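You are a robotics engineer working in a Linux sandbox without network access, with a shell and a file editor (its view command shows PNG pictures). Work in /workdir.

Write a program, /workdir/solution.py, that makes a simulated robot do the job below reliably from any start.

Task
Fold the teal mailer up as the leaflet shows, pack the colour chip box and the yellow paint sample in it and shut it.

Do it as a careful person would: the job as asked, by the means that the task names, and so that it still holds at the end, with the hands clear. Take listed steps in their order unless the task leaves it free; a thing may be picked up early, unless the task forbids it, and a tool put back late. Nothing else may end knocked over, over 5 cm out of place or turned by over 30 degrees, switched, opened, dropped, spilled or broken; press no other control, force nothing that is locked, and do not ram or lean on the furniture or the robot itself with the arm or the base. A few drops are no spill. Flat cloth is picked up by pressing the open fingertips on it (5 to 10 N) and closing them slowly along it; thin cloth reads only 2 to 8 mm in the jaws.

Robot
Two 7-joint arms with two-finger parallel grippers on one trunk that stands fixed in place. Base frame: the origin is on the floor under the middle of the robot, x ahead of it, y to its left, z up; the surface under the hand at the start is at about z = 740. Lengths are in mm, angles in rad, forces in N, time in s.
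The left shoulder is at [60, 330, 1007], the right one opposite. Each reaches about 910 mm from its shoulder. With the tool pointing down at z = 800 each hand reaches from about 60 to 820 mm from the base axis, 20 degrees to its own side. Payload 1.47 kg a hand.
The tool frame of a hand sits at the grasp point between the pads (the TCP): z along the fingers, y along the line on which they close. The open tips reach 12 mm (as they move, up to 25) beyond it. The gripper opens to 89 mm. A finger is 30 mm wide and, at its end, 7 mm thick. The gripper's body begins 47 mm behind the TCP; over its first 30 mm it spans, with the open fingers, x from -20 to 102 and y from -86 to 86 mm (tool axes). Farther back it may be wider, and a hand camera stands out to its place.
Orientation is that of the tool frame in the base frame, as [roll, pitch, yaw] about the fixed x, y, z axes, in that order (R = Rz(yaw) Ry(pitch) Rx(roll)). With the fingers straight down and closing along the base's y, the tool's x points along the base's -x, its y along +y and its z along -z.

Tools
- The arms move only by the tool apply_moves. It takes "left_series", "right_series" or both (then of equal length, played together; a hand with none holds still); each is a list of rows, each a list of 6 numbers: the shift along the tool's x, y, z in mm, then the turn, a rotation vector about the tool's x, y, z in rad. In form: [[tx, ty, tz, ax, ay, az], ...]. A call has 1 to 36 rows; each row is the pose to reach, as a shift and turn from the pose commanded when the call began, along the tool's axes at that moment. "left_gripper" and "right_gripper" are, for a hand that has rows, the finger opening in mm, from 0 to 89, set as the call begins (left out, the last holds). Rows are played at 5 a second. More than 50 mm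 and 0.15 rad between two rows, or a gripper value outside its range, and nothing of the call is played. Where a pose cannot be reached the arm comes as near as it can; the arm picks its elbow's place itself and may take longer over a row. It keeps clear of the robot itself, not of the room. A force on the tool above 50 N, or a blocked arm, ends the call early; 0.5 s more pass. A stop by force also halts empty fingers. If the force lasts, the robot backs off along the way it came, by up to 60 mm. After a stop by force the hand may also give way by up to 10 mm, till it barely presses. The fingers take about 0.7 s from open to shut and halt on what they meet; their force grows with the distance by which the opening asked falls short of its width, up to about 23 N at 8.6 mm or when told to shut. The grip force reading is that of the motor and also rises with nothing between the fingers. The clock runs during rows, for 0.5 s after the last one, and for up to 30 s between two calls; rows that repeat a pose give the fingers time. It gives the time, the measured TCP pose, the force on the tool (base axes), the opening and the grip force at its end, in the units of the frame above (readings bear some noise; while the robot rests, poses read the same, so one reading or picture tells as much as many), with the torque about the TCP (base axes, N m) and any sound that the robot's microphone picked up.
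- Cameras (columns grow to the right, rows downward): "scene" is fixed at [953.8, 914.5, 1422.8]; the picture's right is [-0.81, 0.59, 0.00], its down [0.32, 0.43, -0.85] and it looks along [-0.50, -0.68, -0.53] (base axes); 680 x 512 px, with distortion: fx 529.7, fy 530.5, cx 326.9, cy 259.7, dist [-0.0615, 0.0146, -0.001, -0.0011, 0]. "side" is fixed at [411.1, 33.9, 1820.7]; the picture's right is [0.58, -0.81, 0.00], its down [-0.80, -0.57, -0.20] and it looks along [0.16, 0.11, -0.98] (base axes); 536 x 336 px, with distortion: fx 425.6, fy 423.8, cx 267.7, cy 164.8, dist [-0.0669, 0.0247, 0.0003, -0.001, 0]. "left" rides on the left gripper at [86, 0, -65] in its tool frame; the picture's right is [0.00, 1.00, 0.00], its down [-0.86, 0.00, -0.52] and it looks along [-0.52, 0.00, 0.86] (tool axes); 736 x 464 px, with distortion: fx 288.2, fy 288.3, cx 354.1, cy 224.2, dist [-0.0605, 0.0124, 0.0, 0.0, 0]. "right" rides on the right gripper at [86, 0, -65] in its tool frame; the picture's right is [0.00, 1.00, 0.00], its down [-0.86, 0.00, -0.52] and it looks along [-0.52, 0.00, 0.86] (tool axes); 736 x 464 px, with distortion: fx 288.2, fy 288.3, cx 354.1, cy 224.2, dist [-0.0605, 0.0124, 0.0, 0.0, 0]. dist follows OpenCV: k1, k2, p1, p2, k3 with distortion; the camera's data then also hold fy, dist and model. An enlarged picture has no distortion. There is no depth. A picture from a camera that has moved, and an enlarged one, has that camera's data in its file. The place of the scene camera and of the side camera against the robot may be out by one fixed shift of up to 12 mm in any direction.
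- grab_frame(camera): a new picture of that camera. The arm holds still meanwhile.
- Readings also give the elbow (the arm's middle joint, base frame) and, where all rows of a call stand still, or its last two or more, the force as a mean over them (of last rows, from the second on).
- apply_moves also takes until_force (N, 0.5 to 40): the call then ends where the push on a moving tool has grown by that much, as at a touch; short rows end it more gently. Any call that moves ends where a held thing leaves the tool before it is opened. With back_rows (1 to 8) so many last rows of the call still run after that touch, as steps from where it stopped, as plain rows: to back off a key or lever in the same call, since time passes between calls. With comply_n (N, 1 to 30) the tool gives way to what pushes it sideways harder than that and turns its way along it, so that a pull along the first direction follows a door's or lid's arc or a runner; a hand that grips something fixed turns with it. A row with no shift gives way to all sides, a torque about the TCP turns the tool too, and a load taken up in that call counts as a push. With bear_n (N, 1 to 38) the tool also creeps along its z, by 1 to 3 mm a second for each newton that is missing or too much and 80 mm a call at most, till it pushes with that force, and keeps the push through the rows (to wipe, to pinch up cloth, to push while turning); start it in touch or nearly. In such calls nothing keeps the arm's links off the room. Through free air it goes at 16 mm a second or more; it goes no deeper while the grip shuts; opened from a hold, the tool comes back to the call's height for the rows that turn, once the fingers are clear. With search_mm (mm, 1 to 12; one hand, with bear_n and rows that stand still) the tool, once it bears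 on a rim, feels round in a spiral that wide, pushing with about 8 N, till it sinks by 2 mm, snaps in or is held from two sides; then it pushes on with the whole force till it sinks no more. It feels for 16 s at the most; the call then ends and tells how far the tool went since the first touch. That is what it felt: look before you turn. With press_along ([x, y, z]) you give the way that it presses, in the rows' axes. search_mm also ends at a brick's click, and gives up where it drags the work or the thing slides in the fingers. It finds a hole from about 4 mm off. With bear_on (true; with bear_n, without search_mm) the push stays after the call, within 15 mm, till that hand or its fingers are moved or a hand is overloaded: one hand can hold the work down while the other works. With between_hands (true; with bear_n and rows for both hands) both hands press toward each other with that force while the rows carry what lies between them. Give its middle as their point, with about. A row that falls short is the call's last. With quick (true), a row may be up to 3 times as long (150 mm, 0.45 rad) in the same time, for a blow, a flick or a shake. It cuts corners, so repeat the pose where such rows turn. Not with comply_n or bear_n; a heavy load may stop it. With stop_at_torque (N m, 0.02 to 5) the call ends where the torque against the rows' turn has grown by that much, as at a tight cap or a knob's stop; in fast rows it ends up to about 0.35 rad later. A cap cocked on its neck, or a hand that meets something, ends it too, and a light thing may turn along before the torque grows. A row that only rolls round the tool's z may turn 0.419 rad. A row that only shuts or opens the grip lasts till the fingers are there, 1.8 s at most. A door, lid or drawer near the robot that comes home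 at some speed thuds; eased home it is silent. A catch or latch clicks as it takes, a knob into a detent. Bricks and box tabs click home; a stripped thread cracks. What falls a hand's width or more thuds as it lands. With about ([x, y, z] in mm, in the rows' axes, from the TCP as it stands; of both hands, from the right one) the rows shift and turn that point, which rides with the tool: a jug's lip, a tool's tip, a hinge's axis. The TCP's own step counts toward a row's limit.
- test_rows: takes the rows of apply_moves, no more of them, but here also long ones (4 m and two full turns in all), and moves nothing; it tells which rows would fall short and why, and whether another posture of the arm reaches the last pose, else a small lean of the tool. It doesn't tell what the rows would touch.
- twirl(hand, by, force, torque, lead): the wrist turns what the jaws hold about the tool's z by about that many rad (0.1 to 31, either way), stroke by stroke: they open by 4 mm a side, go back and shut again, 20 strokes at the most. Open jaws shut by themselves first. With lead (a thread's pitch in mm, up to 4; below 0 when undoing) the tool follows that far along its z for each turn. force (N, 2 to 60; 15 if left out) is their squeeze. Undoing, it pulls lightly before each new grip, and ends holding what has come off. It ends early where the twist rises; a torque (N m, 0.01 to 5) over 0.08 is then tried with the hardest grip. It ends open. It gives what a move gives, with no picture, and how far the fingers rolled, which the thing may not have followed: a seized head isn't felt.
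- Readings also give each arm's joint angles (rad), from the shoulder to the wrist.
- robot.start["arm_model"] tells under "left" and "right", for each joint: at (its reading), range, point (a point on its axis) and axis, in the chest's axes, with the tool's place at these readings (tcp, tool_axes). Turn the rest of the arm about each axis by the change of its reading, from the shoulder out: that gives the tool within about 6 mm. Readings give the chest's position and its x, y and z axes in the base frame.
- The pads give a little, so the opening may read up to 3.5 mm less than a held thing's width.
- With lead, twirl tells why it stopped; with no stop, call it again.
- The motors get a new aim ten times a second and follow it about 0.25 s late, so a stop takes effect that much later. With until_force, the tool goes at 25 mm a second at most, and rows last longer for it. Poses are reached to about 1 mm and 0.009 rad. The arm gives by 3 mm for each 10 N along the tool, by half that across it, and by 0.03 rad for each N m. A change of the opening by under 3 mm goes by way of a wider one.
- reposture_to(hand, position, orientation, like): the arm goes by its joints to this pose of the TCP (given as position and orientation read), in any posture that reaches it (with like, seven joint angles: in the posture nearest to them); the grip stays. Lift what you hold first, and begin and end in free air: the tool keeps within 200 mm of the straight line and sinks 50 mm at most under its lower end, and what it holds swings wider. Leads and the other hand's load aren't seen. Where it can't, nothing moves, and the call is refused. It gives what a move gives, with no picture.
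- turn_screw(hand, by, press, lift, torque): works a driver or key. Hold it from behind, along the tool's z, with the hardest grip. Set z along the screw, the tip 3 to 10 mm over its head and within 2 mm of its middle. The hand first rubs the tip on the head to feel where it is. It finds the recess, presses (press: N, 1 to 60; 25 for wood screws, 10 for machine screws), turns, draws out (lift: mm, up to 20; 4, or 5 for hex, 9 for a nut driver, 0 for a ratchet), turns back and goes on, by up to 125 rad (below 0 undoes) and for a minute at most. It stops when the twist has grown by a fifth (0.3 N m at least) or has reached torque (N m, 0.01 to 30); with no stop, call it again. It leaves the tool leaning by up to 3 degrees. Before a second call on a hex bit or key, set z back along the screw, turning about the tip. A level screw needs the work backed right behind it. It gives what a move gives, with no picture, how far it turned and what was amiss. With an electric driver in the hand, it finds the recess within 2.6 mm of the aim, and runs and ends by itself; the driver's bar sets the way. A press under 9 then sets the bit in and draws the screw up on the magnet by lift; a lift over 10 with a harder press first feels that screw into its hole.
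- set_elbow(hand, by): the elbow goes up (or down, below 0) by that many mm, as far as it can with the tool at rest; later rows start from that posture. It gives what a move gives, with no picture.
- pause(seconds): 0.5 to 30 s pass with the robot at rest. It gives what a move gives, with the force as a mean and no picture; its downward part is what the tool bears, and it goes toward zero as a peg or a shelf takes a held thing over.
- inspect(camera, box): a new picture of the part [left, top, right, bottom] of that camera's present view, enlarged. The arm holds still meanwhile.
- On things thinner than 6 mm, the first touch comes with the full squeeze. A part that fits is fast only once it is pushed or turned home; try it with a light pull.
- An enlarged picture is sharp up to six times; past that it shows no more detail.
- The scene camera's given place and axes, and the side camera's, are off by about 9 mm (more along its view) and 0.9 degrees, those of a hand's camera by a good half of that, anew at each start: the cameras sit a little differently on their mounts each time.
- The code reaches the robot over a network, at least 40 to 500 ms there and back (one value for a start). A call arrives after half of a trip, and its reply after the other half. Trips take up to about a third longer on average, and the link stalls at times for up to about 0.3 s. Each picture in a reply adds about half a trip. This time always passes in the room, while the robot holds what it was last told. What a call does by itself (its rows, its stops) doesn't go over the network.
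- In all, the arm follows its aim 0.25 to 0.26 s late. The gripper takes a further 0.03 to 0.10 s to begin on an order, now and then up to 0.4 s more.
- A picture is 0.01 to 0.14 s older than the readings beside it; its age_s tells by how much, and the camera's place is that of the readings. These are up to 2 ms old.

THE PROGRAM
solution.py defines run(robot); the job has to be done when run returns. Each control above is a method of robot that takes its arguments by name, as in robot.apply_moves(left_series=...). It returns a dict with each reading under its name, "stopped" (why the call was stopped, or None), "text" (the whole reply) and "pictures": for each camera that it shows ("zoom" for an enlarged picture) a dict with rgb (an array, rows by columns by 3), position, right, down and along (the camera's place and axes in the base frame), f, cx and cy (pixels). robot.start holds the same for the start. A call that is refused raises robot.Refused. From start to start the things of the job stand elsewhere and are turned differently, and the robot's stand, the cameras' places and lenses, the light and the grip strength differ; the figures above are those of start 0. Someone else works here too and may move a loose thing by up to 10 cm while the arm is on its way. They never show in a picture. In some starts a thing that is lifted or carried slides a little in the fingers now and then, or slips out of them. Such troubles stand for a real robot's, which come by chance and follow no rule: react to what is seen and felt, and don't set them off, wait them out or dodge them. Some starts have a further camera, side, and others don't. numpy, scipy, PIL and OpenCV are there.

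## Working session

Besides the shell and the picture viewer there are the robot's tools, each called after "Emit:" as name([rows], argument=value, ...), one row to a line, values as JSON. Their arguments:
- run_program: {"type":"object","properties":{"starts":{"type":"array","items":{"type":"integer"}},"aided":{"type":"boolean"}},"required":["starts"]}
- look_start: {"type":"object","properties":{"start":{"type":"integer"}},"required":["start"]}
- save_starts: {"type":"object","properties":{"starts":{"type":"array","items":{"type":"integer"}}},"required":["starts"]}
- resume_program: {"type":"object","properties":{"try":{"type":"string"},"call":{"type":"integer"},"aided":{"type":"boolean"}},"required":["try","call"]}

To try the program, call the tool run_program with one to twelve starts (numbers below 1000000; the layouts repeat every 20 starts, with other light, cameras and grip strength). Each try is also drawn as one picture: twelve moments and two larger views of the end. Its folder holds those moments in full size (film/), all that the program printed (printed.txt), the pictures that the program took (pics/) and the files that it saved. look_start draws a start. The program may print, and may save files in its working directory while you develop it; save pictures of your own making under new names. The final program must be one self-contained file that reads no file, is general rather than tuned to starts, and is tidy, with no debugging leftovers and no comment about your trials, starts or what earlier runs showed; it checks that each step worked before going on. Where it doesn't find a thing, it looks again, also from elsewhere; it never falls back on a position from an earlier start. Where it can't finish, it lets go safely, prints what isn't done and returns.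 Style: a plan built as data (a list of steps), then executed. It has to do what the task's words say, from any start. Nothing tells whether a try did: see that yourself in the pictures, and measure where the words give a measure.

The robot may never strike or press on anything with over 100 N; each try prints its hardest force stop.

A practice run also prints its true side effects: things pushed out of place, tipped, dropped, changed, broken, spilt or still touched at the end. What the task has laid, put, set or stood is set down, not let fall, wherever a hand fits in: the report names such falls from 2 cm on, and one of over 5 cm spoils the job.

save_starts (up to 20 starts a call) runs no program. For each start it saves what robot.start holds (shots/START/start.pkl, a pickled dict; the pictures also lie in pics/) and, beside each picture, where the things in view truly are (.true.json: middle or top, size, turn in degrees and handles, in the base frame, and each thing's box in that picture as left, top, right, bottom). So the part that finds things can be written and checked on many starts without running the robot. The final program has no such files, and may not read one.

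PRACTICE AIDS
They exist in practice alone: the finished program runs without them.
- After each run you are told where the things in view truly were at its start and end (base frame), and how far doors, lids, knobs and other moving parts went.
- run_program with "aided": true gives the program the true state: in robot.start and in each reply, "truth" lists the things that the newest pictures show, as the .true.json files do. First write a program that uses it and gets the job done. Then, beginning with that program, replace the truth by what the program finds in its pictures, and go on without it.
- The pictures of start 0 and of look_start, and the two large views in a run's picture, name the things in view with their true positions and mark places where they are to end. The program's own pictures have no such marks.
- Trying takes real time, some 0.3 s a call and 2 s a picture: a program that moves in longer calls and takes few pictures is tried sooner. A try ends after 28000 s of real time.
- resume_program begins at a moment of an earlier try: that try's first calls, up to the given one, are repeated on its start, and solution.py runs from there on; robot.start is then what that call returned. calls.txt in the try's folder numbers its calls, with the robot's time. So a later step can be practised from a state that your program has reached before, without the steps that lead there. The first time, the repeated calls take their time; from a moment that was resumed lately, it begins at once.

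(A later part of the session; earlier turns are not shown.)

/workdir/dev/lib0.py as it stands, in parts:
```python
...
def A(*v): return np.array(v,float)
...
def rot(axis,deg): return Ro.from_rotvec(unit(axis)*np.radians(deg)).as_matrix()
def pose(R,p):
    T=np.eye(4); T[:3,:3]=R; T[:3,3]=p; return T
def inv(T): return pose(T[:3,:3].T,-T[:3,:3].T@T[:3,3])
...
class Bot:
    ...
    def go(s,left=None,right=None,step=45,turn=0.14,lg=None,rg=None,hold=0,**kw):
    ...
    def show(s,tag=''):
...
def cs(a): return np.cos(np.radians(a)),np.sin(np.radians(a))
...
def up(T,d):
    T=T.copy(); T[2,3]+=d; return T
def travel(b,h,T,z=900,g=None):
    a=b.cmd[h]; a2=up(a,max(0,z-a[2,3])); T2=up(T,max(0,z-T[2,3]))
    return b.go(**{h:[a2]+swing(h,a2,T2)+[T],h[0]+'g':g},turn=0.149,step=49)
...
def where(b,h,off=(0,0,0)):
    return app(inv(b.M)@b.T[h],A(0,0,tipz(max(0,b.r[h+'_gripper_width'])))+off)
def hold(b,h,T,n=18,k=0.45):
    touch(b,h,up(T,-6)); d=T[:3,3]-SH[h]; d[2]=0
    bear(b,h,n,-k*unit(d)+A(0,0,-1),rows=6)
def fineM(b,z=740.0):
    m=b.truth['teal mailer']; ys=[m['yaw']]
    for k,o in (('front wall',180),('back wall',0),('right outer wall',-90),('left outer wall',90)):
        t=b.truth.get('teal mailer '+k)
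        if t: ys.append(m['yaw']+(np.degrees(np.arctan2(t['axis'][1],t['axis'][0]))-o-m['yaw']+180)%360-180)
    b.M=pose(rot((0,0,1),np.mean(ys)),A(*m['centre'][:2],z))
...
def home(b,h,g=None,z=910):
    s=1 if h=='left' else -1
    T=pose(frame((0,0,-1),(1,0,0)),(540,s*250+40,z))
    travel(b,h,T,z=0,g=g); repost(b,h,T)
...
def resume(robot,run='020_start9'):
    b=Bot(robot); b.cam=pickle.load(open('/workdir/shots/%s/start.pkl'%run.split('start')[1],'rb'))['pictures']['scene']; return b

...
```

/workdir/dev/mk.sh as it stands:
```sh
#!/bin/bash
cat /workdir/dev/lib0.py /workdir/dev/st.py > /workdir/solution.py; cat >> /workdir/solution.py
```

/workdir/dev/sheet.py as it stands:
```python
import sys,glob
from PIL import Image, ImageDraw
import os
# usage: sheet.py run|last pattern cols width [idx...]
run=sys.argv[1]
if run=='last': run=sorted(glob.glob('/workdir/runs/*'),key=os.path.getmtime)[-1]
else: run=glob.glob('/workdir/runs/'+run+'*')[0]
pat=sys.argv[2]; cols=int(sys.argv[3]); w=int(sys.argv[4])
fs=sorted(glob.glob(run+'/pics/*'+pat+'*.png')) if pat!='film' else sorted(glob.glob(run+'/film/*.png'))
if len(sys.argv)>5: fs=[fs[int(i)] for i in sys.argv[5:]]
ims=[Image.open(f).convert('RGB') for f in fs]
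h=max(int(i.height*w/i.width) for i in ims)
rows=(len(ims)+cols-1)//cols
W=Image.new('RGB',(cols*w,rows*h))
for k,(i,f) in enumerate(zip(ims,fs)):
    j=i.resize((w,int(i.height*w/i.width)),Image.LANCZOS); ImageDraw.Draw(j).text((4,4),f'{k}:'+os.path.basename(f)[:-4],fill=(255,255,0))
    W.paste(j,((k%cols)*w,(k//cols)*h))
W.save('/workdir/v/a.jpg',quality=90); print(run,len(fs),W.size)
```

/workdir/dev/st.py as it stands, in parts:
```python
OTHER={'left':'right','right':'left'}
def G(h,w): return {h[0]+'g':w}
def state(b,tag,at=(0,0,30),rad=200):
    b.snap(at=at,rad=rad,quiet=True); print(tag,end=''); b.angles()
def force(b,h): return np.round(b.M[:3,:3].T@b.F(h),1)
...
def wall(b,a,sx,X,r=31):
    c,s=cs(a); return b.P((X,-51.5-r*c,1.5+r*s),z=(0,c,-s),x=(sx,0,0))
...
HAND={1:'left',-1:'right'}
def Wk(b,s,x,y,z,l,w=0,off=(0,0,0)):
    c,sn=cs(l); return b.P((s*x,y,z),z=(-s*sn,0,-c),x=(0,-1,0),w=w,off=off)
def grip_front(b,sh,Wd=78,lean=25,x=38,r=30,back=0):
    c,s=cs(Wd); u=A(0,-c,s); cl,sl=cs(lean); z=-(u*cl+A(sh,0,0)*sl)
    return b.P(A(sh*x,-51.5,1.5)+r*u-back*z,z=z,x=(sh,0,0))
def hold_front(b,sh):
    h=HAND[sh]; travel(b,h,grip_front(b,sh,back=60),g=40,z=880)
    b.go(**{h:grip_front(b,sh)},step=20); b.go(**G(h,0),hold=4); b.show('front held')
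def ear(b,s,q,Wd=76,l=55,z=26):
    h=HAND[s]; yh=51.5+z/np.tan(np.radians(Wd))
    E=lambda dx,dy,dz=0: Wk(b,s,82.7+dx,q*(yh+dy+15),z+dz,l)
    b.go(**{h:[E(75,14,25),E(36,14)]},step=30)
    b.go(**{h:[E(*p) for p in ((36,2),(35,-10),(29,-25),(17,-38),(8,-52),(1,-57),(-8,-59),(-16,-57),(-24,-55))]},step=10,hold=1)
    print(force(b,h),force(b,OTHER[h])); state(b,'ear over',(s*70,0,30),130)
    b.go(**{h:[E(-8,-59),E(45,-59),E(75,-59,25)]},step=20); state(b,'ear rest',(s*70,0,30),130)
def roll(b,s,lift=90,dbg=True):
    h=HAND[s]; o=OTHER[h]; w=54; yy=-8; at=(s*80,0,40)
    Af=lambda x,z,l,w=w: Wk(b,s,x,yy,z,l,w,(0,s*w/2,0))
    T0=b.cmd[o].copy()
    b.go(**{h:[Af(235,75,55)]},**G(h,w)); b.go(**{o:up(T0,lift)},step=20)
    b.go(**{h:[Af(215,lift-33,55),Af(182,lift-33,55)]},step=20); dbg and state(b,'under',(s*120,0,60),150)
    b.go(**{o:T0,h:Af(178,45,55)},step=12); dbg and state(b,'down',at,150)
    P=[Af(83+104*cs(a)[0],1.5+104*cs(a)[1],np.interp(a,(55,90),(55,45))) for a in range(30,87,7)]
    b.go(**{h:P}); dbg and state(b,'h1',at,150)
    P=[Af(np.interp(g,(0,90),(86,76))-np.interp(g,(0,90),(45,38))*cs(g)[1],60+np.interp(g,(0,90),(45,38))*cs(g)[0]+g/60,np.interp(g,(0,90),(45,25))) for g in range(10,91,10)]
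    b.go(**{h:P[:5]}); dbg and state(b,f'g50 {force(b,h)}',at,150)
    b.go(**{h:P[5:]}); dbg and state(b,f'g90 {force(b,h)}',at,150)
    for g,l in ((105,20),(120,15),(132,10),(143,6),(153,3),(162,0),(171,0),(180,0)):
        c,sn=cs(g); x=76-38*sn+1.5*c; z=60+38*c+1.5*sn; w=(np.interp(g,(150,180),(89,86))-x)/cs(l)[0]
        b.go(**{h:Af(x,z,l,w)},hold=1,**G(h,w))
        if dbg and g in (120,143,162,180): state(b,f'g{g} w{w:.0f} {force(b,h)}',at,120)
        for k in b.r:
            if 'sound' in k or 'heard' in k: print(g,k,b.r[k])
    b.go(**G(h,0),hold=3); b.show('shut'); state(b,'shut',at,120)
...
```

Emit:
resume_program(try="026_start9", call=26, aided=true)

```text
start 9: the program ran to its end; ended at 148 s after 35 calls; force stops 0; side effects: sample box right dust is still touched; sample box right inner is still touched; picture: runs/029_start9/film.png
truly, at the start (base frame, mm): teal mailer middle [504.0, 56.0, 741.0], turned -100.0 degrees; colour chip box middle [534.0, -185.0, 748.0], turned -107.0 degrees; teal mailer inside top [508.0, 55.0, 743.0], turned -100.0 degrees; yellow paint sample middle [611.0, 310.0, 750.0], turned 91.0 degrees; teal mailer left inner wall middle [536.0, 231.0, 741.0], turned to -0.0 degrees (shut 90.0, open 0.0); teal mailer left wall top middle [531.0, 199.0, 741.0], turned to -0.0 degrees (shut 90.0, open 0.0); teal mailer left front ear middle [445.0, 171.0, 741.0], turned to -0.0 degrees (shut 90.0, open 0.0); teal mailer right inner wall middle [472.0, -119.0, 741.0], turned to -0.0 degrees (shut 90.0, open 0.0); teal mailer left outer wall middle [525.0, 167.0, 741.0], turned to -0.0 degrees (shut 90.0, open 0.0); teal mailer right wall top middle [478.0, -87.0, 741.0], turned to -0.0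 degrees (shut 90.0, open 0.0); teal mailer right outer wall middle [484.0, -55.0, 741.0], turned to -0.0 degrees (shut 90.0, open 0.0); teal mailer right front ear middle [407.0, -30.0, 741.0], turned to -0.0 degrees (shut 90.0, open 0.0); teal mailer right back ear middle [564.0, -59.0, 741.0], turned to 0.0 degrees (shut 90.0, open 0.0); teal mailer left back ear middle [601.0, 142.0, 741.0], turned to 0.0 degrees (shut 90.0, open 0.0); teal mailer front wall middle [425.0, 71.0, 741.0], turned to 0.0 degrees (shut 90.0, open 0.0); teal mailer right lid wing middle [645.0, -65.0, 741.0], turned to 0.0 degrees (shut 90.0, open 0.0)
truly, at the end (base frame, mm): teal mailer middle [533.0, 39.0, 742.0], turned 88.0 degrees; colour chip box middle [715.0, -230.0, 748.0], turned 180.0 degrees; teal mailer inside top [529.0, 39.0, 743.0], turned 88.0 degrees; yellow paint sample middle [611.0, 310.0, 750.0], turned 91.0 degrees; teal mailer right inner wall middle [539.0, 217.0, 741.0], turned to 0.8 degrees (shut 90.0, open 0.0); teal mailer right wall top middle [538.0, 185.0, 741.0], turned to -0.7 degrees (shut 90.0, open 0.0); teal mailer right outer wall middle [537.0, 152.0, 741.0], turned to -0.0 degrees (shut 90.0, open 0.0); teal mailer right back ear middle [484.0, 143.0, 770.0], turned to -1.2 degrees (shut 90.0, open 0.0); teal mailer right front ear middle [593.0, 139.0, 769.0], turned to -5.4 degrees (shut 90.0, open 0.0); teal mailer right lid wing middle [509.0, 131.0, 845.0], turned to 27.9 degrees (shut 90.0, open 0.0); teal mailer left inner wall middle [528.0, -139.0, 742.0], turned to -0.0 degrees (shut 90.0, open 0.0); teal mailer back wall middle [481.0, 41.0, 771.0], turned to 89.0 degrees (shut 90.0, open 0.0); teal mailer front wall middle [588.0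, 37.0, 770.0], turned to 83.6 degrees (shut 90.0, open 0.0); teal mailer left front ear middle [587.0, -65.0, 769.0], turned to -5.4 degrees (shut 90.0, open 0.0); teal mailer left wall top middle [529.0, -107.0, 742.0], turned to 0.0 degrees (shut 90.0, open 0.0); teal mailer left lid wing middle [494.0, -53.0, 848.0], turned to 0.2 degrees (shut 90.0, open 0.0)
truly, parts that move: teal mailer left inner wall turns from 90 (shut) to 0 (open) degrees: -0 at the start, -0 to -0 on the way, -0 at the end; teal mailer left wall top turns from 90 (shut) to 0 (open) degrees: -0 at the start, -0 to -0 on the way, 0 at the end; teal mailer left front ear turns from 90 (shut) to 0 (open) degrees: -0 at the start, -17.1 to -0 on the way, -5.4 at the end; teal mailer right inner wall turns from 90 (shut) to 0 (open) degrees: -0 at the start, -0 to 1.1 on the way, 0.8 at the end; teal mailer left outer wall turns from 90 (shut) to 0 (open) degrees: -0 at the start, -0.2 to 0.1 on the way, 0 at the end; teal mailer right wall top turns from 90 (shut) to 0 (open) degrees: -0 at the start, -0.8 to -0 on the way, -0.7 at the end; teal mailer right outer wall turns from 90 (shut) to 0 (open) degrees: -0 at the start, -1 to 0.5 on the way, -0 at the end; teal mailer right front ear turns from 90 (shut) to 0 (open) degrees: -0 at the start, -17.1 to -0 on the way, -5.4 at the end
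s      front wall=89; BASE [-1.  2.  2.] yaw 90.0 tilt 0
[hold] t=83.3 | L tip[154.7  -0.5   9. ] e[0. 0. 0.] F[-1.4  1.3 18.9] w61.5 | R tip[ 28.4 -51.9  32.8] e[-0.1  0.3  0.3] F[ 0.3 -0.6  0.1] w2.7
front      front wall=52; BASE [0. 0. 2.] yaw 90.0 tilt 0
152 [-0.9 -0.6  1.9]      tuck flap=2; right back ear=-3; right lid wing=-18; lid=23; front wall=52; back wall=137; BASE [ 0. -1.  1.] yaw 90.0 tilt 0
162 [-1.2  1.1  1.7]      tuck flap=2; right back ear=-6; right lid wing=-18; front wall=51; lid=36; back wall=139; BASE [ 0. -1.  1.] yaw 90.0 tilt 0
172 [0.5 3.5 6.4]      tuck flap=6; right back ear=-12; front wall=41; right lid wing=-18; lid=35; BASE [ 0. -1.  2.] yaw 90.0 tilt 0
back      right lid wing=-16; back wall=107; lid=20; front wall=41; BASE [ 0. -1.  2.] yaw 90.0 tilt 0
155 [-1.9 -4.5  9.1]      front wall=138; right front ear=-3; left front ear=-3; back wall=89; lid=18; right lid wing=31; BASE [0. 4. 1.] yaw 88.0 tilt 0
165 [-2.6 -3.6 13.7]      front wall=142; right front ear=-10; left front ear=-10; back wall=89; lid=18; right lid wing=31; BASE [0. 4. 1.] yaw 88.0 tilt 0
172 [-2.4 -4.  15.9]      front wall=145; right front ear=-17; left front ear=-17; back wall=89; lid=18; right lid wing=32; BASE [0. 4. 1.] yaw 88.0 tilt 0
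front      right front ear=-5; front wall=84; right lid wing=29; left front ear=-5; lid=20; back wall=89; BASE [0. 5. 1.] yaw 88.0 tilt 0
MARK      right front ear=-5; right lid wing=28; back wall=89; front wall=84; left front ear=-5; BASE [0. 5. 2.] yaw 88.0 tilt 0
```

```bash
cd /workdir && python3 dev/sheet.py last zoom 4 400 3 4 5 6 7 9 10 11
```

```text
Traceback (most recent call last):
  File "/workdir/dev/sheet.py", line 10, in <module>
    if len(sys.argv)>5: fs=[fs[int(i)] for i in sys.argv[5:]]
                            ~~^^^^^^^^
IndexError: list index out of range
```

View /workdir/v/a.jpg

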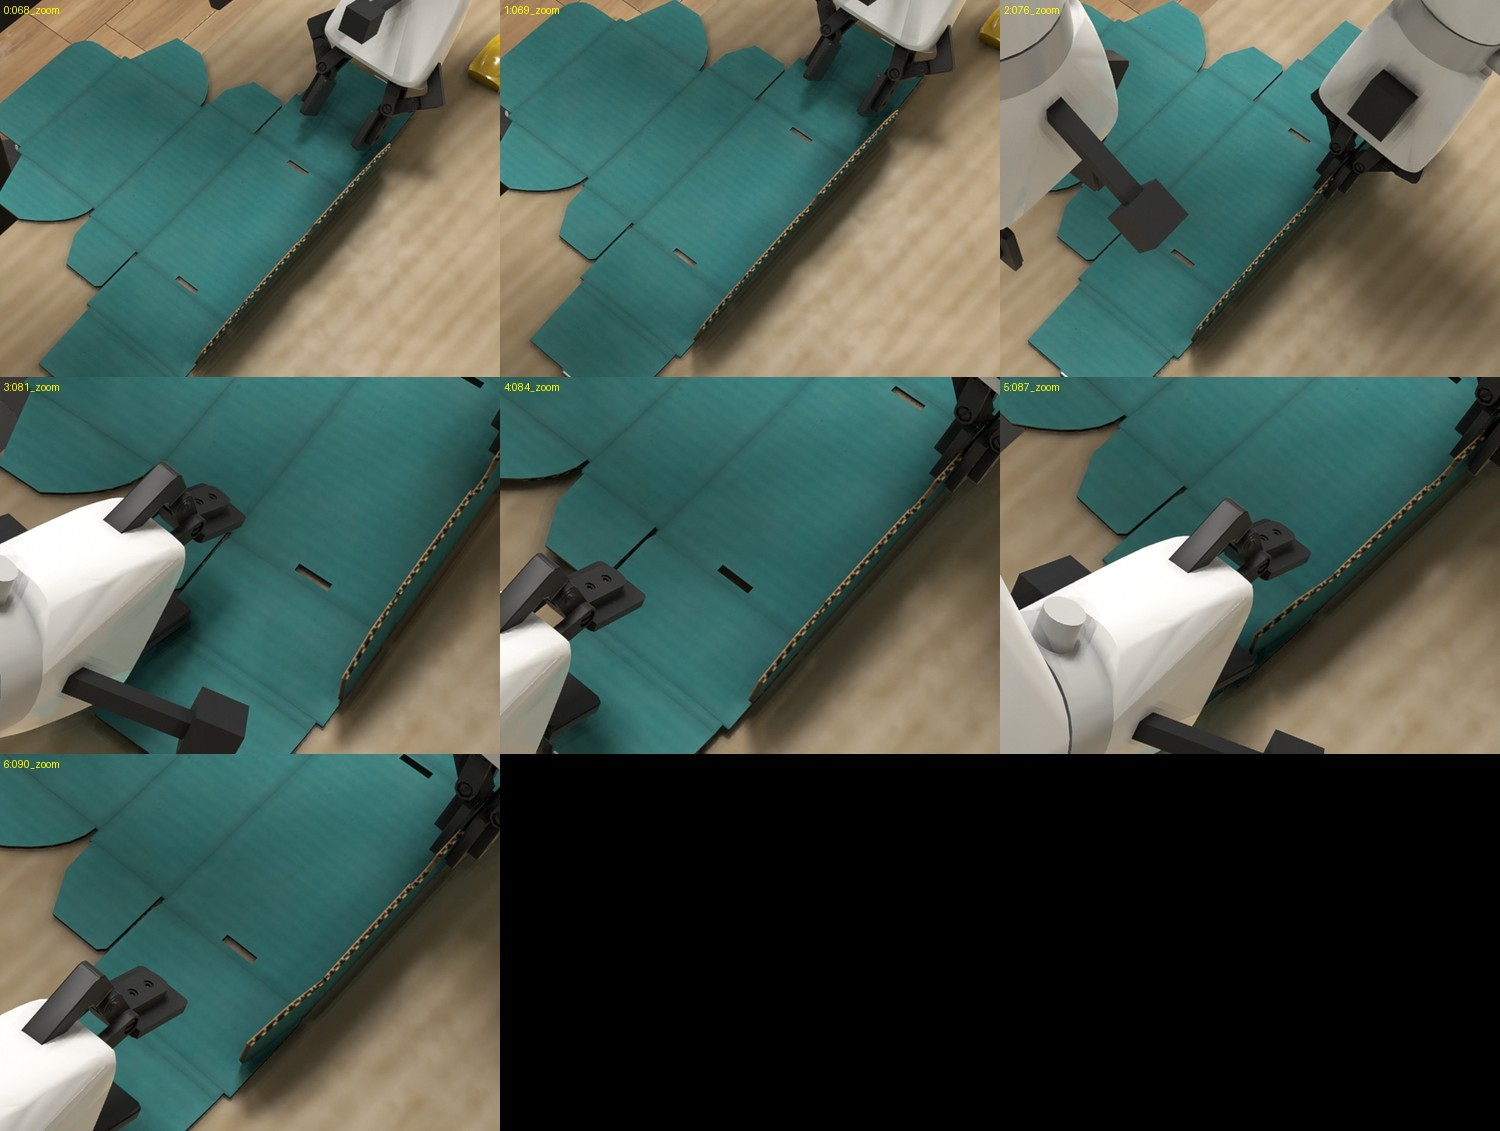

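```bash
cd /workdir
python3 - <<'EOF'
s=open('/workdir/dev/st.py').read()
s=s.replace("""    b.go(**{h:[Af(235,75,55)]},**G(h,w)); b.go(**{o:up(T0,lift)},step=20)
    b.go(**{h:[Af(215,lift-33,55),Af(182,lift-33,55)]},step=20); dbg and state(b,'under',(s*120,0,60),150)
    b.go(**{o:T0,h:Af(178,45,55)},step=12); dbg and state(b,'down',at,150)
    P=[Af(83+104*cs(a)[0],1.5+104*cs(a)[1],np.interp(a,(55,90),(55,45))) for a in range(30,87,7)]""",
"""    def tilt(a): R=rot((0,-s,0),a); p=A(-s*126,0,1.5); return b.M@pose(R,p-R@p)@inv(b.M)@T0
    b.go(**{h:[Af(235,75,55)]},**G(h,w)); b.go(**{o:[tilt(a) for a in np.linspace(2,17,6)]})
    b.go(**{h:[Af(215,58,55),Af(172,58,55)]},step=20); dbg and state(b,'under',(s*120,0,60),150)
    b.go(**{o:[tilt(a) for a in np.linspace(15,0,8)]+[grip_front(b,-s,91)]}); dbg and state(b,'down',at,150)
    P=[Af(83+102*cs(a)[0],1.5+102*cs(a)[1],np.interp(a,(55,90),(55,45))) for a in range(37,87,7)]""")
open('/workdir/dev/st.py','w').write(s)
EOF
dev/mk.sh <<'EOF'
def run(robot):
    b=resume(robot); b.M=pose(rot((0,0,1),90),A(539,41,740))
    roll(b,-1)
    b.go(rg=30,hold=2); b.go(right=up(b.cmd['right'],80)); state(b,'free',(-60,0,30),120)
EOF
```

```text
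(no output)
```

Emit:
resume_program(try="026_start9", call=66, aided=true)

```text
start 9: the program ran to its end; ended at 209 s after 29 calls; force stops 0; side effects: sample box front is still touched; picture: runs/030_start9/film.png
truly, at the start (base frame, mm): teal mailer middle [504.0, 56.0, 741.0], turned -100.0 degrees; colour chip box middle [534.0, -185.0, 748.0], turned -107.0 degrees; teal mailer inside top [508.0, 55.0, 743.0], turned -100.0 degrees; yellow paint sample middle [611.0, 310.0, 750.0], turned 91.0 degrees; teal mailer left inner wall middle [536.0, 231.0, 741.0], turned to -0.0 degrees (shut 90.0, open 0.0); teal mailer left wall top middle [531.0, 199.0, 741.0], turned to -0.0 degrees (shut 90.0, open 0.0); teal mailer left front ear middle [445.0, 171.0, 741.0], turned to -0.0 degrees (shut 90.0, open 0.0); teal mailer right inner wall middle [472.0, -119.0, 741.0], turned to -0.0 degrees (shut 90.0, open 0.0); teal mailer left outer wall middle [525.0, 167.0, 741.0], turned to -0.0 degrees (shut 90.0, open 0.0); teal mailer right wall top middle [478.0, -87.0, 741.0], turned to -0.0 degrees (shut 90.0, open 0.0); teal mailer right outer wall middle [484.0, -55.0, 741.0], turned to -0.0 degrees (shut 90.0, open 0.0); teal mailer right front ear middle [407.0, -30.0, 741.0], turned to -0.0 degrees (shut 90.0, open 0.0); teal mailer right back ear middle [564.0, -59.0, 741.0], turned to 0.0 degrees (shut 90.0, open 0.0); teal mailer left back ear middle [601.0, 142.0, 741.0], turned to 0.0 degrees (shut 90.0, open 0.0); teal mailer front wall middle [425.0, 71.0, 741.0], turned to 0.0 degrees (shut 90.0, open 0.0); teal mailer right lid wing middle [645.0, -65.0, 741.0], turned to 0.0 degrees (shut 90.0, open 0.0)
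truly, at the end (base frame, mm): teal mailer middle [539.0, 39.0, 742.0], turned 90.0 degrees; colour chip box middle [715.0, -230.0, 748.0], turned 180.0 degrees; teal mailer inside top [535.0, 39.0, 744.0], turned 90.0 degrees; yellow paint sample middle [611.0, 310.0, 750.0], turned 91.0 degrees; teal mailer front wall middle [590.0, 39.0, 772.0], turned to 90.1 degrees (shut 90.0, open 0.0); teal mailer right front ear middle [591.0, 142.0, 771.0], turned to -1.3 degrees (shut 90.0, open 0.0); teal mailer left inner wall middle [538.0, -55.0, 805.0], turned to 70.0 degrees (shut 90.0, open 0.0); teal mailer left wall top middle [539.0, -82.0, 791.0], turned to 37.2 degrees (shut 90.0, open 0.0); teal mailer right outer wall middle [540.0, 152.0, 742.0], turned to 0.7 degrees (shut 90.0, open 0.0); teal mailer left front ear middle [568.0, -42.0, 770.0], turned to 86.3 degrees (shut 90.0, open 0.0); teal mailer left outer wall middle [539.0, -63.0, 765.0], turned to 50.4 degrees (shut 90.0, open 0.0); teal mailer left back ear middle [494.0, -47.0, 776.0], turned to 71.9 degrees (shut 90.0, open 0.0); teal mailer left lid wing middle [438.0, -54.0, 839.0], turned to 0.1 degrees (shut 90.0, open 0.0); teal mailer right wall top middle [540.0, 185.0, 743.0], turned to 1.3 degrees (shut 90.0, open 0.0); teal mailer back wall middle [474.0, 40.0, 768.0], turned to 63.2 degrees (shut 90.0, open 0.0); teal mailer right back ear middle [475.0, 142.0, 766.0], turned to -1.1 degrees (shut 90.0, open 0.0)
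truly, parts that move: teal mailer left inner wall turns from 90 (shut) to 0 (open) degrees: -0 at the start, -0 to 123.1 on the way, 70 at the end; teal mailer left wall top turns from 90 (shut) to 0 (open) degrees: -0 at the start, -0 to 71.4 on the way, 37.2 at the end; teal mailer left front ear turns from 90 (shut) to 0 (open) degrees: -0 at the start, -0 to 90 on the way, 86.3 at the end; teal mailer right inner wall turns from 90 (shut) to 0 (open) degrees: -0 at the start, -0 to 6.1 on the way, 1.3 at the end; teal mailer left outer wall turns from 90 (shut) to 0 (open) degrees: -0 at the start, -0 to 90.4 on the way, 50.4 at the end; teal mailer right wall top turns from 90 (shut) to 0 (open) degrees: -0 at the start, -0 to 8 on the way, 1.3 at the end; teal mailer right outer wall turns from 90 (shut) to 0 (open) degrees: -0 at the start, -0 to 2.7 on the way, 0.7 at the end; teal mailer right front ear turns from 90 (shut) to 0 (open) degrees: -0 at the start, -1.4 to -0 on the way, -1.3 at the end
under      front wall=78; right outer wall=3; right wall top=8; back wall=65; left front ear=71; right inner wall=6; left back ear=72; BASE [ 5. -1. 40.] yaw 90.0 tilt 16
down      left inner wall=6; front wall=90; left wall top=7; left outer wall=35; left front ear=84; back wall=64; left back ear=72; BASE [-1. -1.  2.] yaw 90.0 tilt 1
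h1      left inner wall=5; left wall top=6; front wall=90; left outer wall=86; left front ear=89; left back ear=87; back wall=62; BASE [-1.  0.  2.] yaw 90.0 tilt 1
g50 [-2.1  0.8  1.1]      left wall top=40; left inner wall=16; front wall=90; left outer wall=90; left front ear=90; left back ear=91; back wall=62; BASE [-1.  0.  2.] yaw 90.0 tilt 1
g90 [-1.2 -0.   2. ]      left wall top=63; left inner wall=30; left outer wall=90; left front ear=90; front wall=91; left back ear=94; back wall=62; BASE [-1.  0.  2.] yaw 90.0 tilt 0
g120 w48 [ 0.  -0.1  2. ]      left wall top=71; left inner wall=50; left outer wall=87; left front ear=89; front wall=91; left back ear=89; back wall=62; BASE [-1.  0.  2.] yaw 90.0 tilt 0
g143 w37 [ 2.  -1.   2.2]      left wall top=67; left inner wall=73; left outer wall=87; left front ear=89; front wall=91; left back ear=88; back wall=62; BASE [-2.  0.  2.] yaw 90.0 tilt 0
g162 w25 [0.8 0.1 2.9]      left inner wall=96; left wall top=61; left outer wall=88; left front ear=89; left back ear=89; front wall=91; back wall=62; BASE [-1. -1.  2.] yaw 90.0 tilt 0
g180 w12 [1.2 0.7 2.9]      left inner wall=114; left wall top=56; left outer wall=90; left front ear=90; left back ear=90; front wall=91; back wall=63; BASE [-2. -1.  2.] yaw 90.0 tilt 0
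[shut] t=203.1 | L tip[ 37.4 -51.8  31.5] e[-0.5 -0.8  0.2] F[-0.8 -0.1 -1.3] w3.2 | R tip[-80.7  -8.1  23.2] e[-0.5 -0.1  1.2] F[0.  0.1 3.4] w10.4
shut      left inner wall=123; left wall top=54; left outer wall=90; left front ear=90; left back ear=90; front wall=91; back wall=63; BASE [-1. -1.  2.] yaw 90.0 tilt 0
free      front wall=90; left inner wall=70; left wall top=37; left front ear=86; left outer wall=50; left back ear=72; back wall=63; BASE [-2.  0.  2.] yaw 90.0 tilt 1
```

```bash
cd /workdir && python3 dev/sheet.py last zoom 4 400
```

```text
/workdir/runs/030_start9 12 (1600, 903)
```

View /workdir/v/a.jpg

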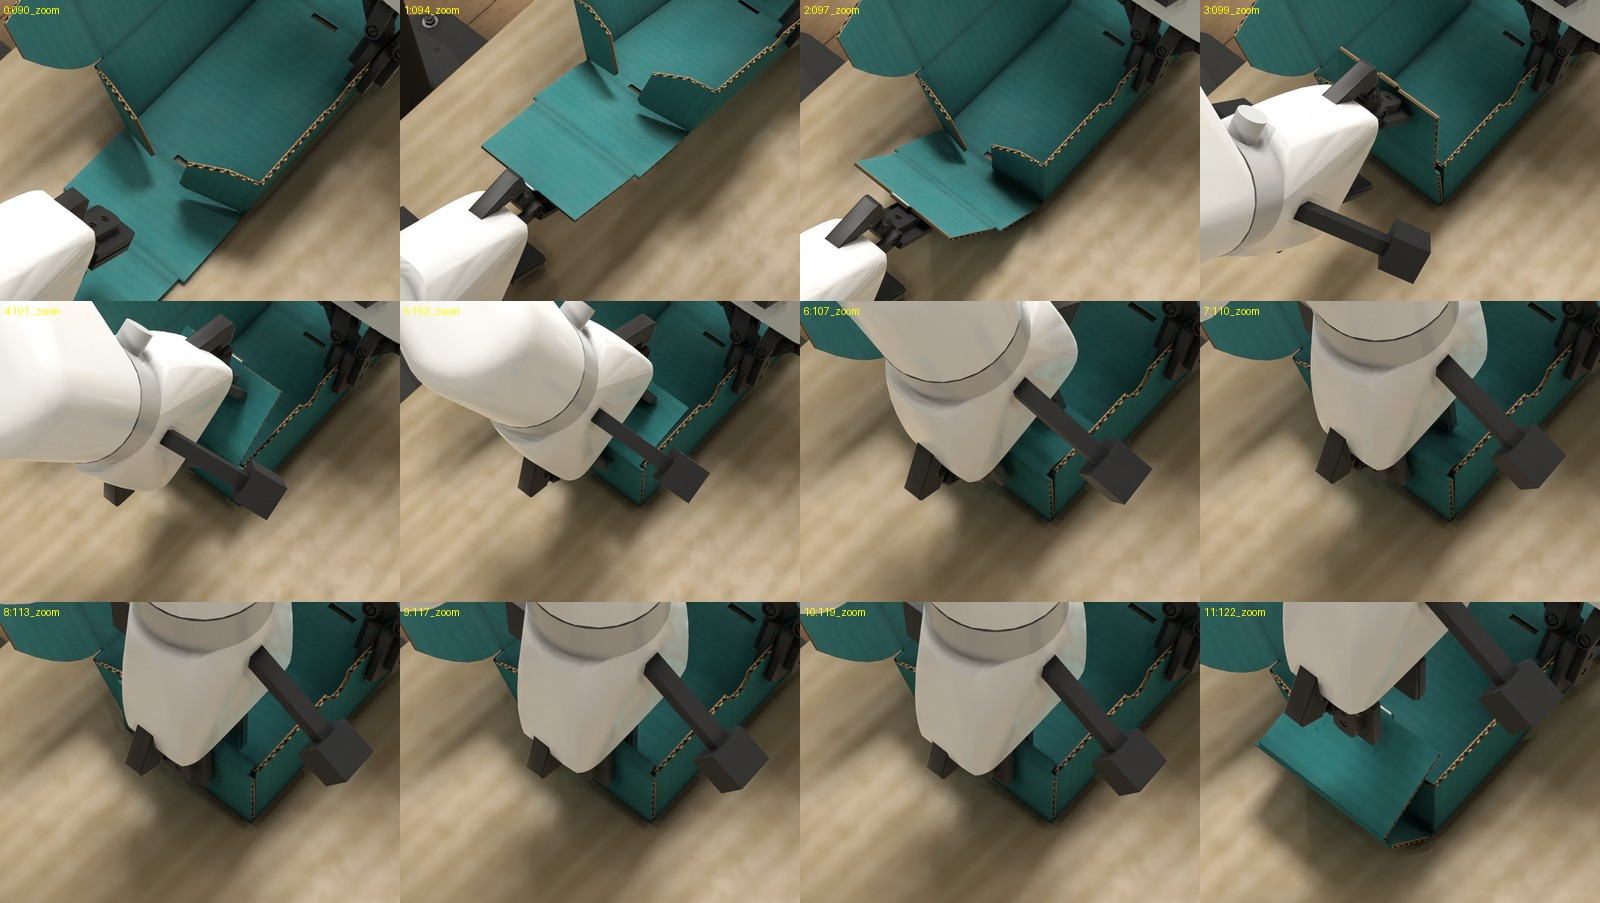

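```bash
cd /workdir
dev/mk.sh <<'EOF'
def run(robot):
    b=resume(robot); b.M=pose(rot((0,0,1),88),A(533,39,740)); state(b,'s'); fineM(b)
    s=-1; h='right'
    def Fp(a,e=48):
        c,sn=cs(a); return Wk(b,s,20,-51.5-e*c-1.5*sn-15,1.5+e*sn-1.5*c,15)
    b.go(right=[Wk(b,s,20,-100,90,15),Fp(70)])
    for tz in (10,4,-2,-8):
        b.go(right=[Fp(a) for a in range(80,161,10)]+[Wk(b,s,20,-20,tz,15)],hold=3); state(b,f'{tz} {force(b,h)} {where(b,h)}',(0,0,30),150)
        b.go(right=[Fp(a) for a in range(160,69,-10)],hold=3); state(b,'  rest',(0,0,30),150)
EOF
```

```text
(no output)
```

Emit:
resume_program(try="029_start9", call=61, aided=true)

```text
start 9: the program ran to its end; ended at 181 s after 18 calls; force stops 0; side effects: sample box right inner is still touched; picture: runs/031_start9/film.png
truly, at the start (base frame, mm): teal mailer middle [504.0, 56.0, 741.0], turned -100.0 degrees; colour chip box middle [534.0, -185.0, 748.0], turned -107.0 degrees; teal mailer inside top [508.0, 55.0, 743.0], turned -100.0 degrees; yellow paint sample middle [611.0, 310.0, 750.0], turned 91.0 degrees; teal mailer left inner wall middle [536.0, 231.0, 741.0], turned to -0.0 degrees (shut 90.0, open 0.0); teal mailer left wall top middle [531.0, 199.0, 741.0], turned to -0.0 degrees (shut 90.0, open 0.0); teal mailer left front ear middle [445.0, 171.0, 741.0], turned to -0.0 degrees (shut 90.0, open 0.0); teal mailer right inner wall middle [472.0, -119.0, 741.0], turned to -0.0 degrees (shut 90.0, open 0.0); teal mailer left outer wall middle [525.0, 167.0, 741.0], turned to -0.0 degrees (shut 90.0, open 0.0); teal mailer right wall top middle [478.0, -87.0, 741.0], turned to -0.0 degrees (shut 90.0, open 0.0); teal mailer right outer wall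 middle [484.0, -55.0, 741.0], turned to -0.0 degrees (shut 90.0, open 0.0); teal mailer right front ear middle [407.0, -30.0, 741.0], turned to -0.0 degrees (shut 90.0, open 0.0); teal mailer right back ear middle [564.0, -59.0, 741.0], turned to 0.0 degrees (shut 90.0, open 0.0); teal mailer left back ear middle [601.0, 142.0, 741.0], turned to 0.0 degrees (shut 90.0, open 0.0); teal mailer front wall middle [425.0, 71.0, 741.0], turned to 0.0 degrees (shut 90.0, open 0.0); teal mailer right lid wing middle [645.0, -65.0, 741.0], turned to 0.0 degrees (shut 90.0, open 0.0)
truly, at the end (base frame, mm): teal mailer middle [513.0, 42.0, 742.0], turned 82.0 degrees; colour chip box middle [715.0, -230.0, 748.0], turned 180.0 degrees; teal mailer inside top [509.0, 42.0, 743.0], turned 82.0 degrees; yellow paint sample middle [611.0, 310.0, 750.0], turned 91.0 degrees; teal mailer right wall top middle [533.0, 186.0, 741.0], turned to -0.6 degrees (shut 90.0, open 0.0); teal mailer right inner wall middle [537.0, 218.0, 741.0], turned to 0.7 degrees (shut 90.0, open 0.0); teal mailer right outer wall middle [528.0, 154.0, 742.0], turned to -0.0 degrees (shut 90.0, open 0.0); teal mailer front wall middle [564.0, 35.0, 771.0], turned to 88.5 degrees (shut 90.0, open 0.0); teal mailer right front ear middle [583.0, 135.0, 769.0], turned to -13.1 degrees (shut 90.0, open 0.0); teal mailer right back ear middle [471.0, 151.0, 769.0], turned to -1.1 degrees (shut 90.0, open 0.0); teal mailer left front ear middle [556.0, -67.0, 769.0], turned to -13.1 degrees (shut 90.0, open 0.0); teal mailer right lid wing middle [478.0, 141.0, 848.0], turned to 8.2 degrees (shut 90.0, open 0.0); teal mailer left outer wall middle [497.0, -70.0, 742.0], turned to 0.4 degrees (shut 90.0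, open 0.0); teal mailer lid middle [462.0, 49.0, 849.0], turned to 20.0 degrees (shut 90.0, open 0.0); teal mailer back wall middle [457.0, 49.0, 771.0], turned to 81.3 degrees (shut 90.0, open 0.0); teal mailer left lid wing middle [450.0, -44.0, 849.0], turned to 0.2 degrees (shut 90.0, open 0.0)
truly, parts that move: teal mailer left inner wall turns from 90 (shut) to 0 (open) degrees: -0 at the start, -0 to -0 on the way, -0 at the end; teal mailer left wall top turns from 90 (shut) to 0 (open) degrees: -0 at the start, -0 to -0 on the way, -0 at the end; teal mailer left front ear turns from 90 (shut) to 0 (open) degrees: -0 at the start, -28.5 to -0 on the way, -13.1 at the end; teal mailer right inner wall turns from 90 (shut) to 0 (open) degrees: -0 at the start, -0 to 1.1 on the way, 0.7 at the end; teal mailer left outer wall turns from 90 (shut) to 0 (open) degrees: -0 at the start, -0.1 to 0.4 on the way, 0.4 at the end; teal mailer right wall top turns from 90 (shut) to 0 (open) degrees: -0 at the start, -0.8 to 0.1 on the way, -0.6 at the end; teal mailer right outer wall turns from 90 (shut) to 0 (open) degrees: -0 at the start, -1.1 to 0.5 on the way, -0 at the end; teal mailer right front ear turns from 90 (shut) to 0 (open) degrees: -0 at the start, -28.5 to -0 on the way, -13.1 at the end
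s      right front ear=-6; right lid wing=27; back wall=88; front wall=83; left front ear=-6; BASE [ 0. -1.  2.] yaw 88.0 tilt 0
10 [-3.9 -5.2 21.9] [-20.6 -29.   28.1]      front wall=147; right front ear=-22; left front ear=-22; back wall=82; lid=20; BASE [0. 0. 1.] yaw 88.0 tilt 0
  rest      front wall=86; right front ear=-10; left front ear=-10; right lid wing=8; lid=20; back wall=82; BASE [-0.1  2.   2. ] yaw 88.0 tilt 0
4 [-3.2 -5.2 25.4] [-19.2 -29.5  25.2]      front wall=149; right front ear=-28; left front ear=-28; back wall=82; lid=20; right lid wing=8; BASE [-0.1  2.   1. ] yaw 88.0 tilt 0
  rest      front wall=88; right front ear=-12; left front ear=-12; right lid wing=8; lid=20; back wall=82; BASE [0.8 6.  2. ] yaw 87.0 tilt 0
-2 [-2.6 -5.  28.8] [-18.6 -30.9  21.2]      front wall=150; right front ear=-28; left front ear=-28; back wall=82; lid=20; right lid wing=8; BASE [0.8 6.  1. ] yaw 87.0 tilt 0
  rest      front wall=88; right front ear=-14; left front ear=-14; right lid wing=8; lid=20; back wall=82; BASE [ 0.6 13.   2. ] yaw 85.0 tilt 0
-8 [-1.9 -5.5 29.2] [-17.5 -31.7  16.7]      front wall=148; right front ear=-26; left front ear=-26; back wall=82; right lid wing=8; lid=20; BASE [ 0.6 13.   1. ] yaw 85.0 tilt 0
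  rest      front wall=88; right front ear=-13; left front ear=-13; right lid wing=8; lid=20; back wall=81; BASE [ 2.3 21.1  2. ] yaw 82.0 tilt 0
```

```bash
cd /workdir
cat >> dev/st.py <<'EOF'
def press_flap(b,s):
    h=HAND[s]; L=lambda z: b.P((s*150,0,z),z=(-s*0.3,0,-1),x=(s,0,0),off=(15,0,0),w=60)
    L=lambda z: b.P((s*172,0,z),z=(-s*0.25,0,-1),x=(s,0,0),off=(15,0,0),w=60)
    travel(b,h,L(15),g=60); hold(b,h,L(3),24); b.show('hold')
def overfold_front(b,h,sx,X,top=142):
    b.go(**{h:[wall(b,a,sx,X) for a in np.linspace(90,top,12)]},hold=1)
    for d in (6,12,16):
        b.go(**{h:up(wall(b,top,sx,X),-d)},step=3,hold=2); state(b,f"over {d} {force(b,h)} w{b.r[h+'_gripper_width']}")
        if force(b,h)[2]>22: break
    b.go(**{h:[wall(b,a,sx,X) for a in np.linspace(top,88,9)]},hold=1); b.go(**G(h,30),hold=2); b.go(**{h:up(b.cmd[h],60)}); state(b,'front')
def back_wall(b,s=-1):
    X=s*25; h=HAND[s]
    def S(y,z,t,w=60):
        c,sn=cs(t); return b.P((X,y,z),z=(0,-sn,-c),x=(-s,0,0),w=w,off=(0,s*w/2,0))
    def arc(a,d,t,w=60,n=1.5):
        c,sn=cs(a); return S(51.5+d*c+n*sn,1.5+d*sn-n*c,t,w)
    travel(b,h,S(282,60,30),g=60,z=900)
    b.go(**{h:[S(282,-20,30),S(248,-20,30)]},step=15)
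    b.go(**{h:[arc(a,196-min(a,60)/6,np.interp(a,(0,90,135),(30,22,45))) for a in range(0,136,6)]})
    b.go(**{h:[arc(135,165,52),arc(135,135,55,n=6)]},step=15); state(b,f'slid {force(b,h)}',(0,0,50))
    b.go(**{h:arc(135,125,50,0,8)},**G(h,0),hold=2)
    b.go(**{h:[arc(136,70,45,0,8),arc(138,48,40,0,7)]},step=15); state(b,f'root {force(b,h)}',(0,0,50))
    for d in (8,14,20,25):
        b.go(**{h:b.M@pose(np.eye(3),(0,-d*.3,-d))@inv(b.M)@arc(138,48,40,0,7)},step=3,hold=2); state(b,f'press {d} {force(b,h)} {where(b,h)}',(0,0,50))
        if force(b,h)[2]>22: break
    b.go(**{h:[arc(138,48,40,0,7),arc(125,70,50,0,9),arc(110,90,55,0,9),arc(90,110,55,0,12),arc(70,130,55,0,30)]},step=20); state(b,'back',(0,0,80))
EOF
dev/mk.sh <<'EOF'
def run(robot):
    b=resume(robot); b.M=pose(rot((0,0,1),90),A(540,40,740))
    overfold_front(b,'right',-1,28); fineM(b); home(b,'right')
    press_flap(b,1); back_wall(b)
    b.go(right=Wk(b,-1,230,130,200,10)); home(b,'right')
    for i in range(2): b.go(left=up(b.cmd['left'],100 if i else 10))
    state(b,'MARK')
EOF
```

```text
(no output)
```

Emit:
resume_program(try="026_start9", call=26, aided=true)

```text
start 9: the program ran to its end; ended at 159 s after 40 calls; force stops 0; side effects: none; picture: runs/032_start9/film.png
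truly, at the start (base frame, mm): teal mailer middle [504.0, 56.0, 741.0], turned -100.0 degrees; colour chip box middle [534.0, -185.0, 748.0], turned -107.0 degrees; teal mailer inside top [508.0, 55.0, 743.0], turned -100.0 degrees; yellow paint sample middle [611.0, 310.0, 750.0], turned 91.0 degrees; teal mailer left inner wall middle [536.0, 231.0, 741.0], turned to -0.0 degrees (shut 90.0, open 0.0); teal mailer left wall top middle [531.0, 199.0, 741.0], turned to -0.0 degrees (shut 90.0, open 0.0); teal mailer left front ear middle [445.0, 171.0, 741.0], turned to -0.0 degrees (shut 90.0, open 0.0); teal mailer right inner wall middle [472.0, -119.0, 741.0], turned to -0.0 degrees (shut 90.0, open 0.0); teal mailer left outer wall middle [525.0, 167.0, 741.0], turned to -0.0 degrees (shut 90.0, open 0.0); teal mailer right wall top middle [478.0, -87.0, 741.0], turned to -0.0 degrees (shut 90.0, open 0.0); teal mailer right outer wall middle [484.0, -55.0, 741.0], turned to -0.0 degrees (shut 90.0, open 0.0); teal mailer right front ear middle [407.0, -30.0, 741.0], turned to -0.0 degrees (shut 90.0, open 0.0); teal mailer right back ear middle [564.0, -59.0, 741.0], turned to 0.0 degrees (shut 90.0, open 0.0); teal mailer left back ear middle [601.0, 142.0, 741.0], turned to 0.0 degrees (shut 90.0, open 0.0); teal mailer front wall middle [425.0, 71.0, 741.0], turned to 0.0 degrees (shut 90.0, open 0.0); teal mailer right lid wing middle [645.0, -65.0, 741.0], turned to 0.0 degrees (shut 90.0, open 0.0)
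truly, at the end (base frame, mm): teal mailer middle [539.0, 41.0, 742.0], turned 90.0 degrees; colour chip box middle [715.0, -230.0, 748.0], turned 180.0 degrees; teal mailer inside top [535.0, 41.0, 743.0], turned 90.0 degrees; yellow paint sample middle [611.0, 310.0, 750.0], turned 91.0 degrees; teal mailer right lid wing middle [482.0, 134.0, 851.0], turned to 0.4 degrees (shut 90.0, open 0.0); teal mailer right inner wall middle [537.0, 219.0, 741.0], turned to 0.5 degrees (shut 90.0, open 0.0); teal mailer right wall top middle [538.0, 187.0, 742.0], turned to -0.5 degrees (shut 90.0, open 0.0); teal mailer right back ear middle [479.0, 143.0, 769.0], turned to -15.4 degrees (shut 90.0, open 0.0); teal mailer right front ear middle [595.0, 144.0, 769.0], turned to -3.5 degrees (shut 90.0, open 0.0); teal mailer right outer wall middle [538.0, 154.0, 742.0], turned to 0.0 degrees (shut 90.0, open 0.0); teal mailer lid middle [483.0, 41.0, 850.0], turned to -0.0 degrees (shut 90.0, open 0.0); teal mailer left lid wing middle [484.0, -53.0, 851.0], turned to 0.1 degrees (shut 90.0, open 0.0); teal mailer tuck flap middle [481.0, 41.0, 926.0], turned to 1.3 degrees (shut 90.0, open 0.0); teal mailer left inner wall middle [540.0, -136.0, 742.0], turned to -0.0 degrees (shut 90.0, open 0.0); teal mailer back wall middle [486.0, 41.0, 771.0], turned to 87.8 degrees (shut 90.0, open 0.0); teal mailer front wall middle [594.0, 42.0, 770.0], turned to 81.7 degrees (shut 90.0, open 0.0)
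truly, parts that move: teal mailer left inner wall turns from 90 (shut) to 0 (open) degrees: -0 at the start, -0 to -0 on the way, -0 at the end; teal mailer left wall top turns from 90 (shut) to 0 (open) degrees: -0 at the start, -0 to -0 on the way, 0 at the end; teal mailer left front ear turns from 90 (shut) to 0 (open) degrees: -0 at the start, -16.3 to -0 on the way, -3.5 at the end; teal mailer right inner wall turns from 90 (shut) to 0 (open) degrees: -0 at the start, -0 to 0.9 on the way, 0.5 at the end; teal mailer left outer wall turns from 90 (shut) to 0 (open) degrees: -0 at the start, -0 to 0.1 on the way, 0 at the end; teal mailer right wall top turns from 90 (shut) to 0 (open) degrees: -0 at the start, -0.8 to -0 on the way, -0.5 at the end; teal mailer right outer wall turns from 90 (shut) to 0 (open) degrees: -0 at the start, -0 to 0.5 on the way, 0 at the end; teal mailer right front ear turns from 90 (shut) to 0 (open) degrees: -0 at the start, -16.3 to -0 on the way, -3.5 at the end
over 6 [-2.2  2.6  9.4] w2.6      front wall=142; right front ear=-12; left front ear=-12; BASE [ 0. -2.  1.] yaw 90.0 tilt 0
over 12 [-2.6  5.4 16.7] w3.0      front wall=143; right front ear=-14; left front ear=-14; BASE [ 0. -2.  1.] yaw 90.0 tilt 0
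over 16 [-3.4  6.9 22.6] w3.0      front wall=144; right front ear=-16; left front ear=-16; BASE [ 1. -3.  1.] yaw 90.0 tilt 0
front      front wall=85; right front ear=-4; left front ear=-4; BASE [0. 1. 2.] yaw 90.0 tilt 0
[hold] t=107.7 | L tip[156.4  -0.4   5.4] e[0. 0. 0.] F[-2.1  2.1 22.4] w62.2 | R tip[-250.2   -0.3  145.4] e[-0.1  0.5  0.1] F[-0.1 -0.2  0.1] w30.1
slid [-0.6 -0.   0.3]      lid=6; right front ear=-4; front wall=85; left front ear=-4; back wall=130; BASE [ 1. -1.  1.] yaw 90.0 tilt 0
root [0.2 0.8 1.5]      back wall=131; right front ear=-4; front wall=85; BASE [ 1. -1.  1.] yaw 90.0 tilt 0
press 8 [-1.7  3.1  6.9] [-24.8  16.5  33.9]      back wall=138; right back ear=-5; right front ear=-4; left back ear=-5; front wall=85; BASE [ 1. -1.  1.] yaw 90.0 tilt 0
press 14 [-3.6  4.6 11. ] [-24.6  14.7  31. ]      back wall=143; right back ear=-13; right front ear=-4; left back ear=-13; front wall=85; BASE [ 1. -1.  1.] yaw 91.0 tilt 0
press 20 [-5.2  6.  16.8] [-24.5  12.6  28.1]      back wall=147; right back ear=-24; left back ear=-24; right front ear=-4; front wall=85; BASE [ 1. -1.  1.] yaw 91.0 tilt 0
press 25 [-5.7  7.3 20.2] [-24.5  10.8  25.5]      back wall=151; right back ear=-34; left back ear=-34; right front ear=-4; front wall=83; BASE [ 1. -1.  1.] yaw 91.0 tilt 0
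back      right front ear=-4; right back ear=-15; back wall=88; left back ear=-15; front wall=82; BASE [ 1. -1.  2.] yaw 91.0 tilt 0
  STOP: stopped in row 1 (left hand): the held thing left the tool; the commanded pose is now the 
MARK      right back ear=-15; right front ear=-4; back wall=88; front wall=82; BASE [1. 0. 2.] yaw 90.0 tilt 0
```

```bash
cd /workdir
tail -2 runs/032_start9/calls.txt
python3 - <<'EOF'
s=open('/workdir/dev/st.py').read()
s=s.replace("b.go(**{h:[E(75,14,25),E(36,14)]},step=30)","b.go(**{h:[E(75,24,25),E(36,24)]},step=30)")
s=s.replace("""    print(force(b,h),force(b,OTHER[h])); state(b,'ear over',(s*70,0,30),130)
""","")
s=s.replace("def hold_front(b,sh):\n    h=HAND[sh]; travel(b,h,grip_front(b,sh,back=60),g=40,z=880)\n    b.go(**{h:grip_front(b,sh)},step=20)","def hold_front(b,sh):\n    h=HAND[sh]; travel(b,h,grip_front(b,sh,86,back=60),g=40,z=880)\n    b.go(**{h:grip_front(b,sh,86)},step=20)")
s=s.replace("if dbg and g in (120,143,162,180)","if dbg and g in (143,162,180)")
open('/workdir/dev/st.py','w').write(s)
EOF
dev/mk.sh <<'EOF'
def run(robot):
    b=resume(robot); b.M=pose(rot((0,0,1),90),A(539,41,740))
    hold_front(b,1)
    b.go(right=[Wk(b,-1,190,0,120,55)],rg=0)
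    ear(b,-1,1,88); ear(b,-1,-1,86)
    roll(b,-1)
    print([l for l in b.r['text'].split('\n') if not l.startswith(('left','right','chest','truth'))])
    b.go(rg=30,hold=2); b.go(right=up(b.cmd['right'],80)); state(b,'free',(-60,0,30),120)
EOF
```

```text
65 158.2 s apply_moves
66 158.7 s inspect
```

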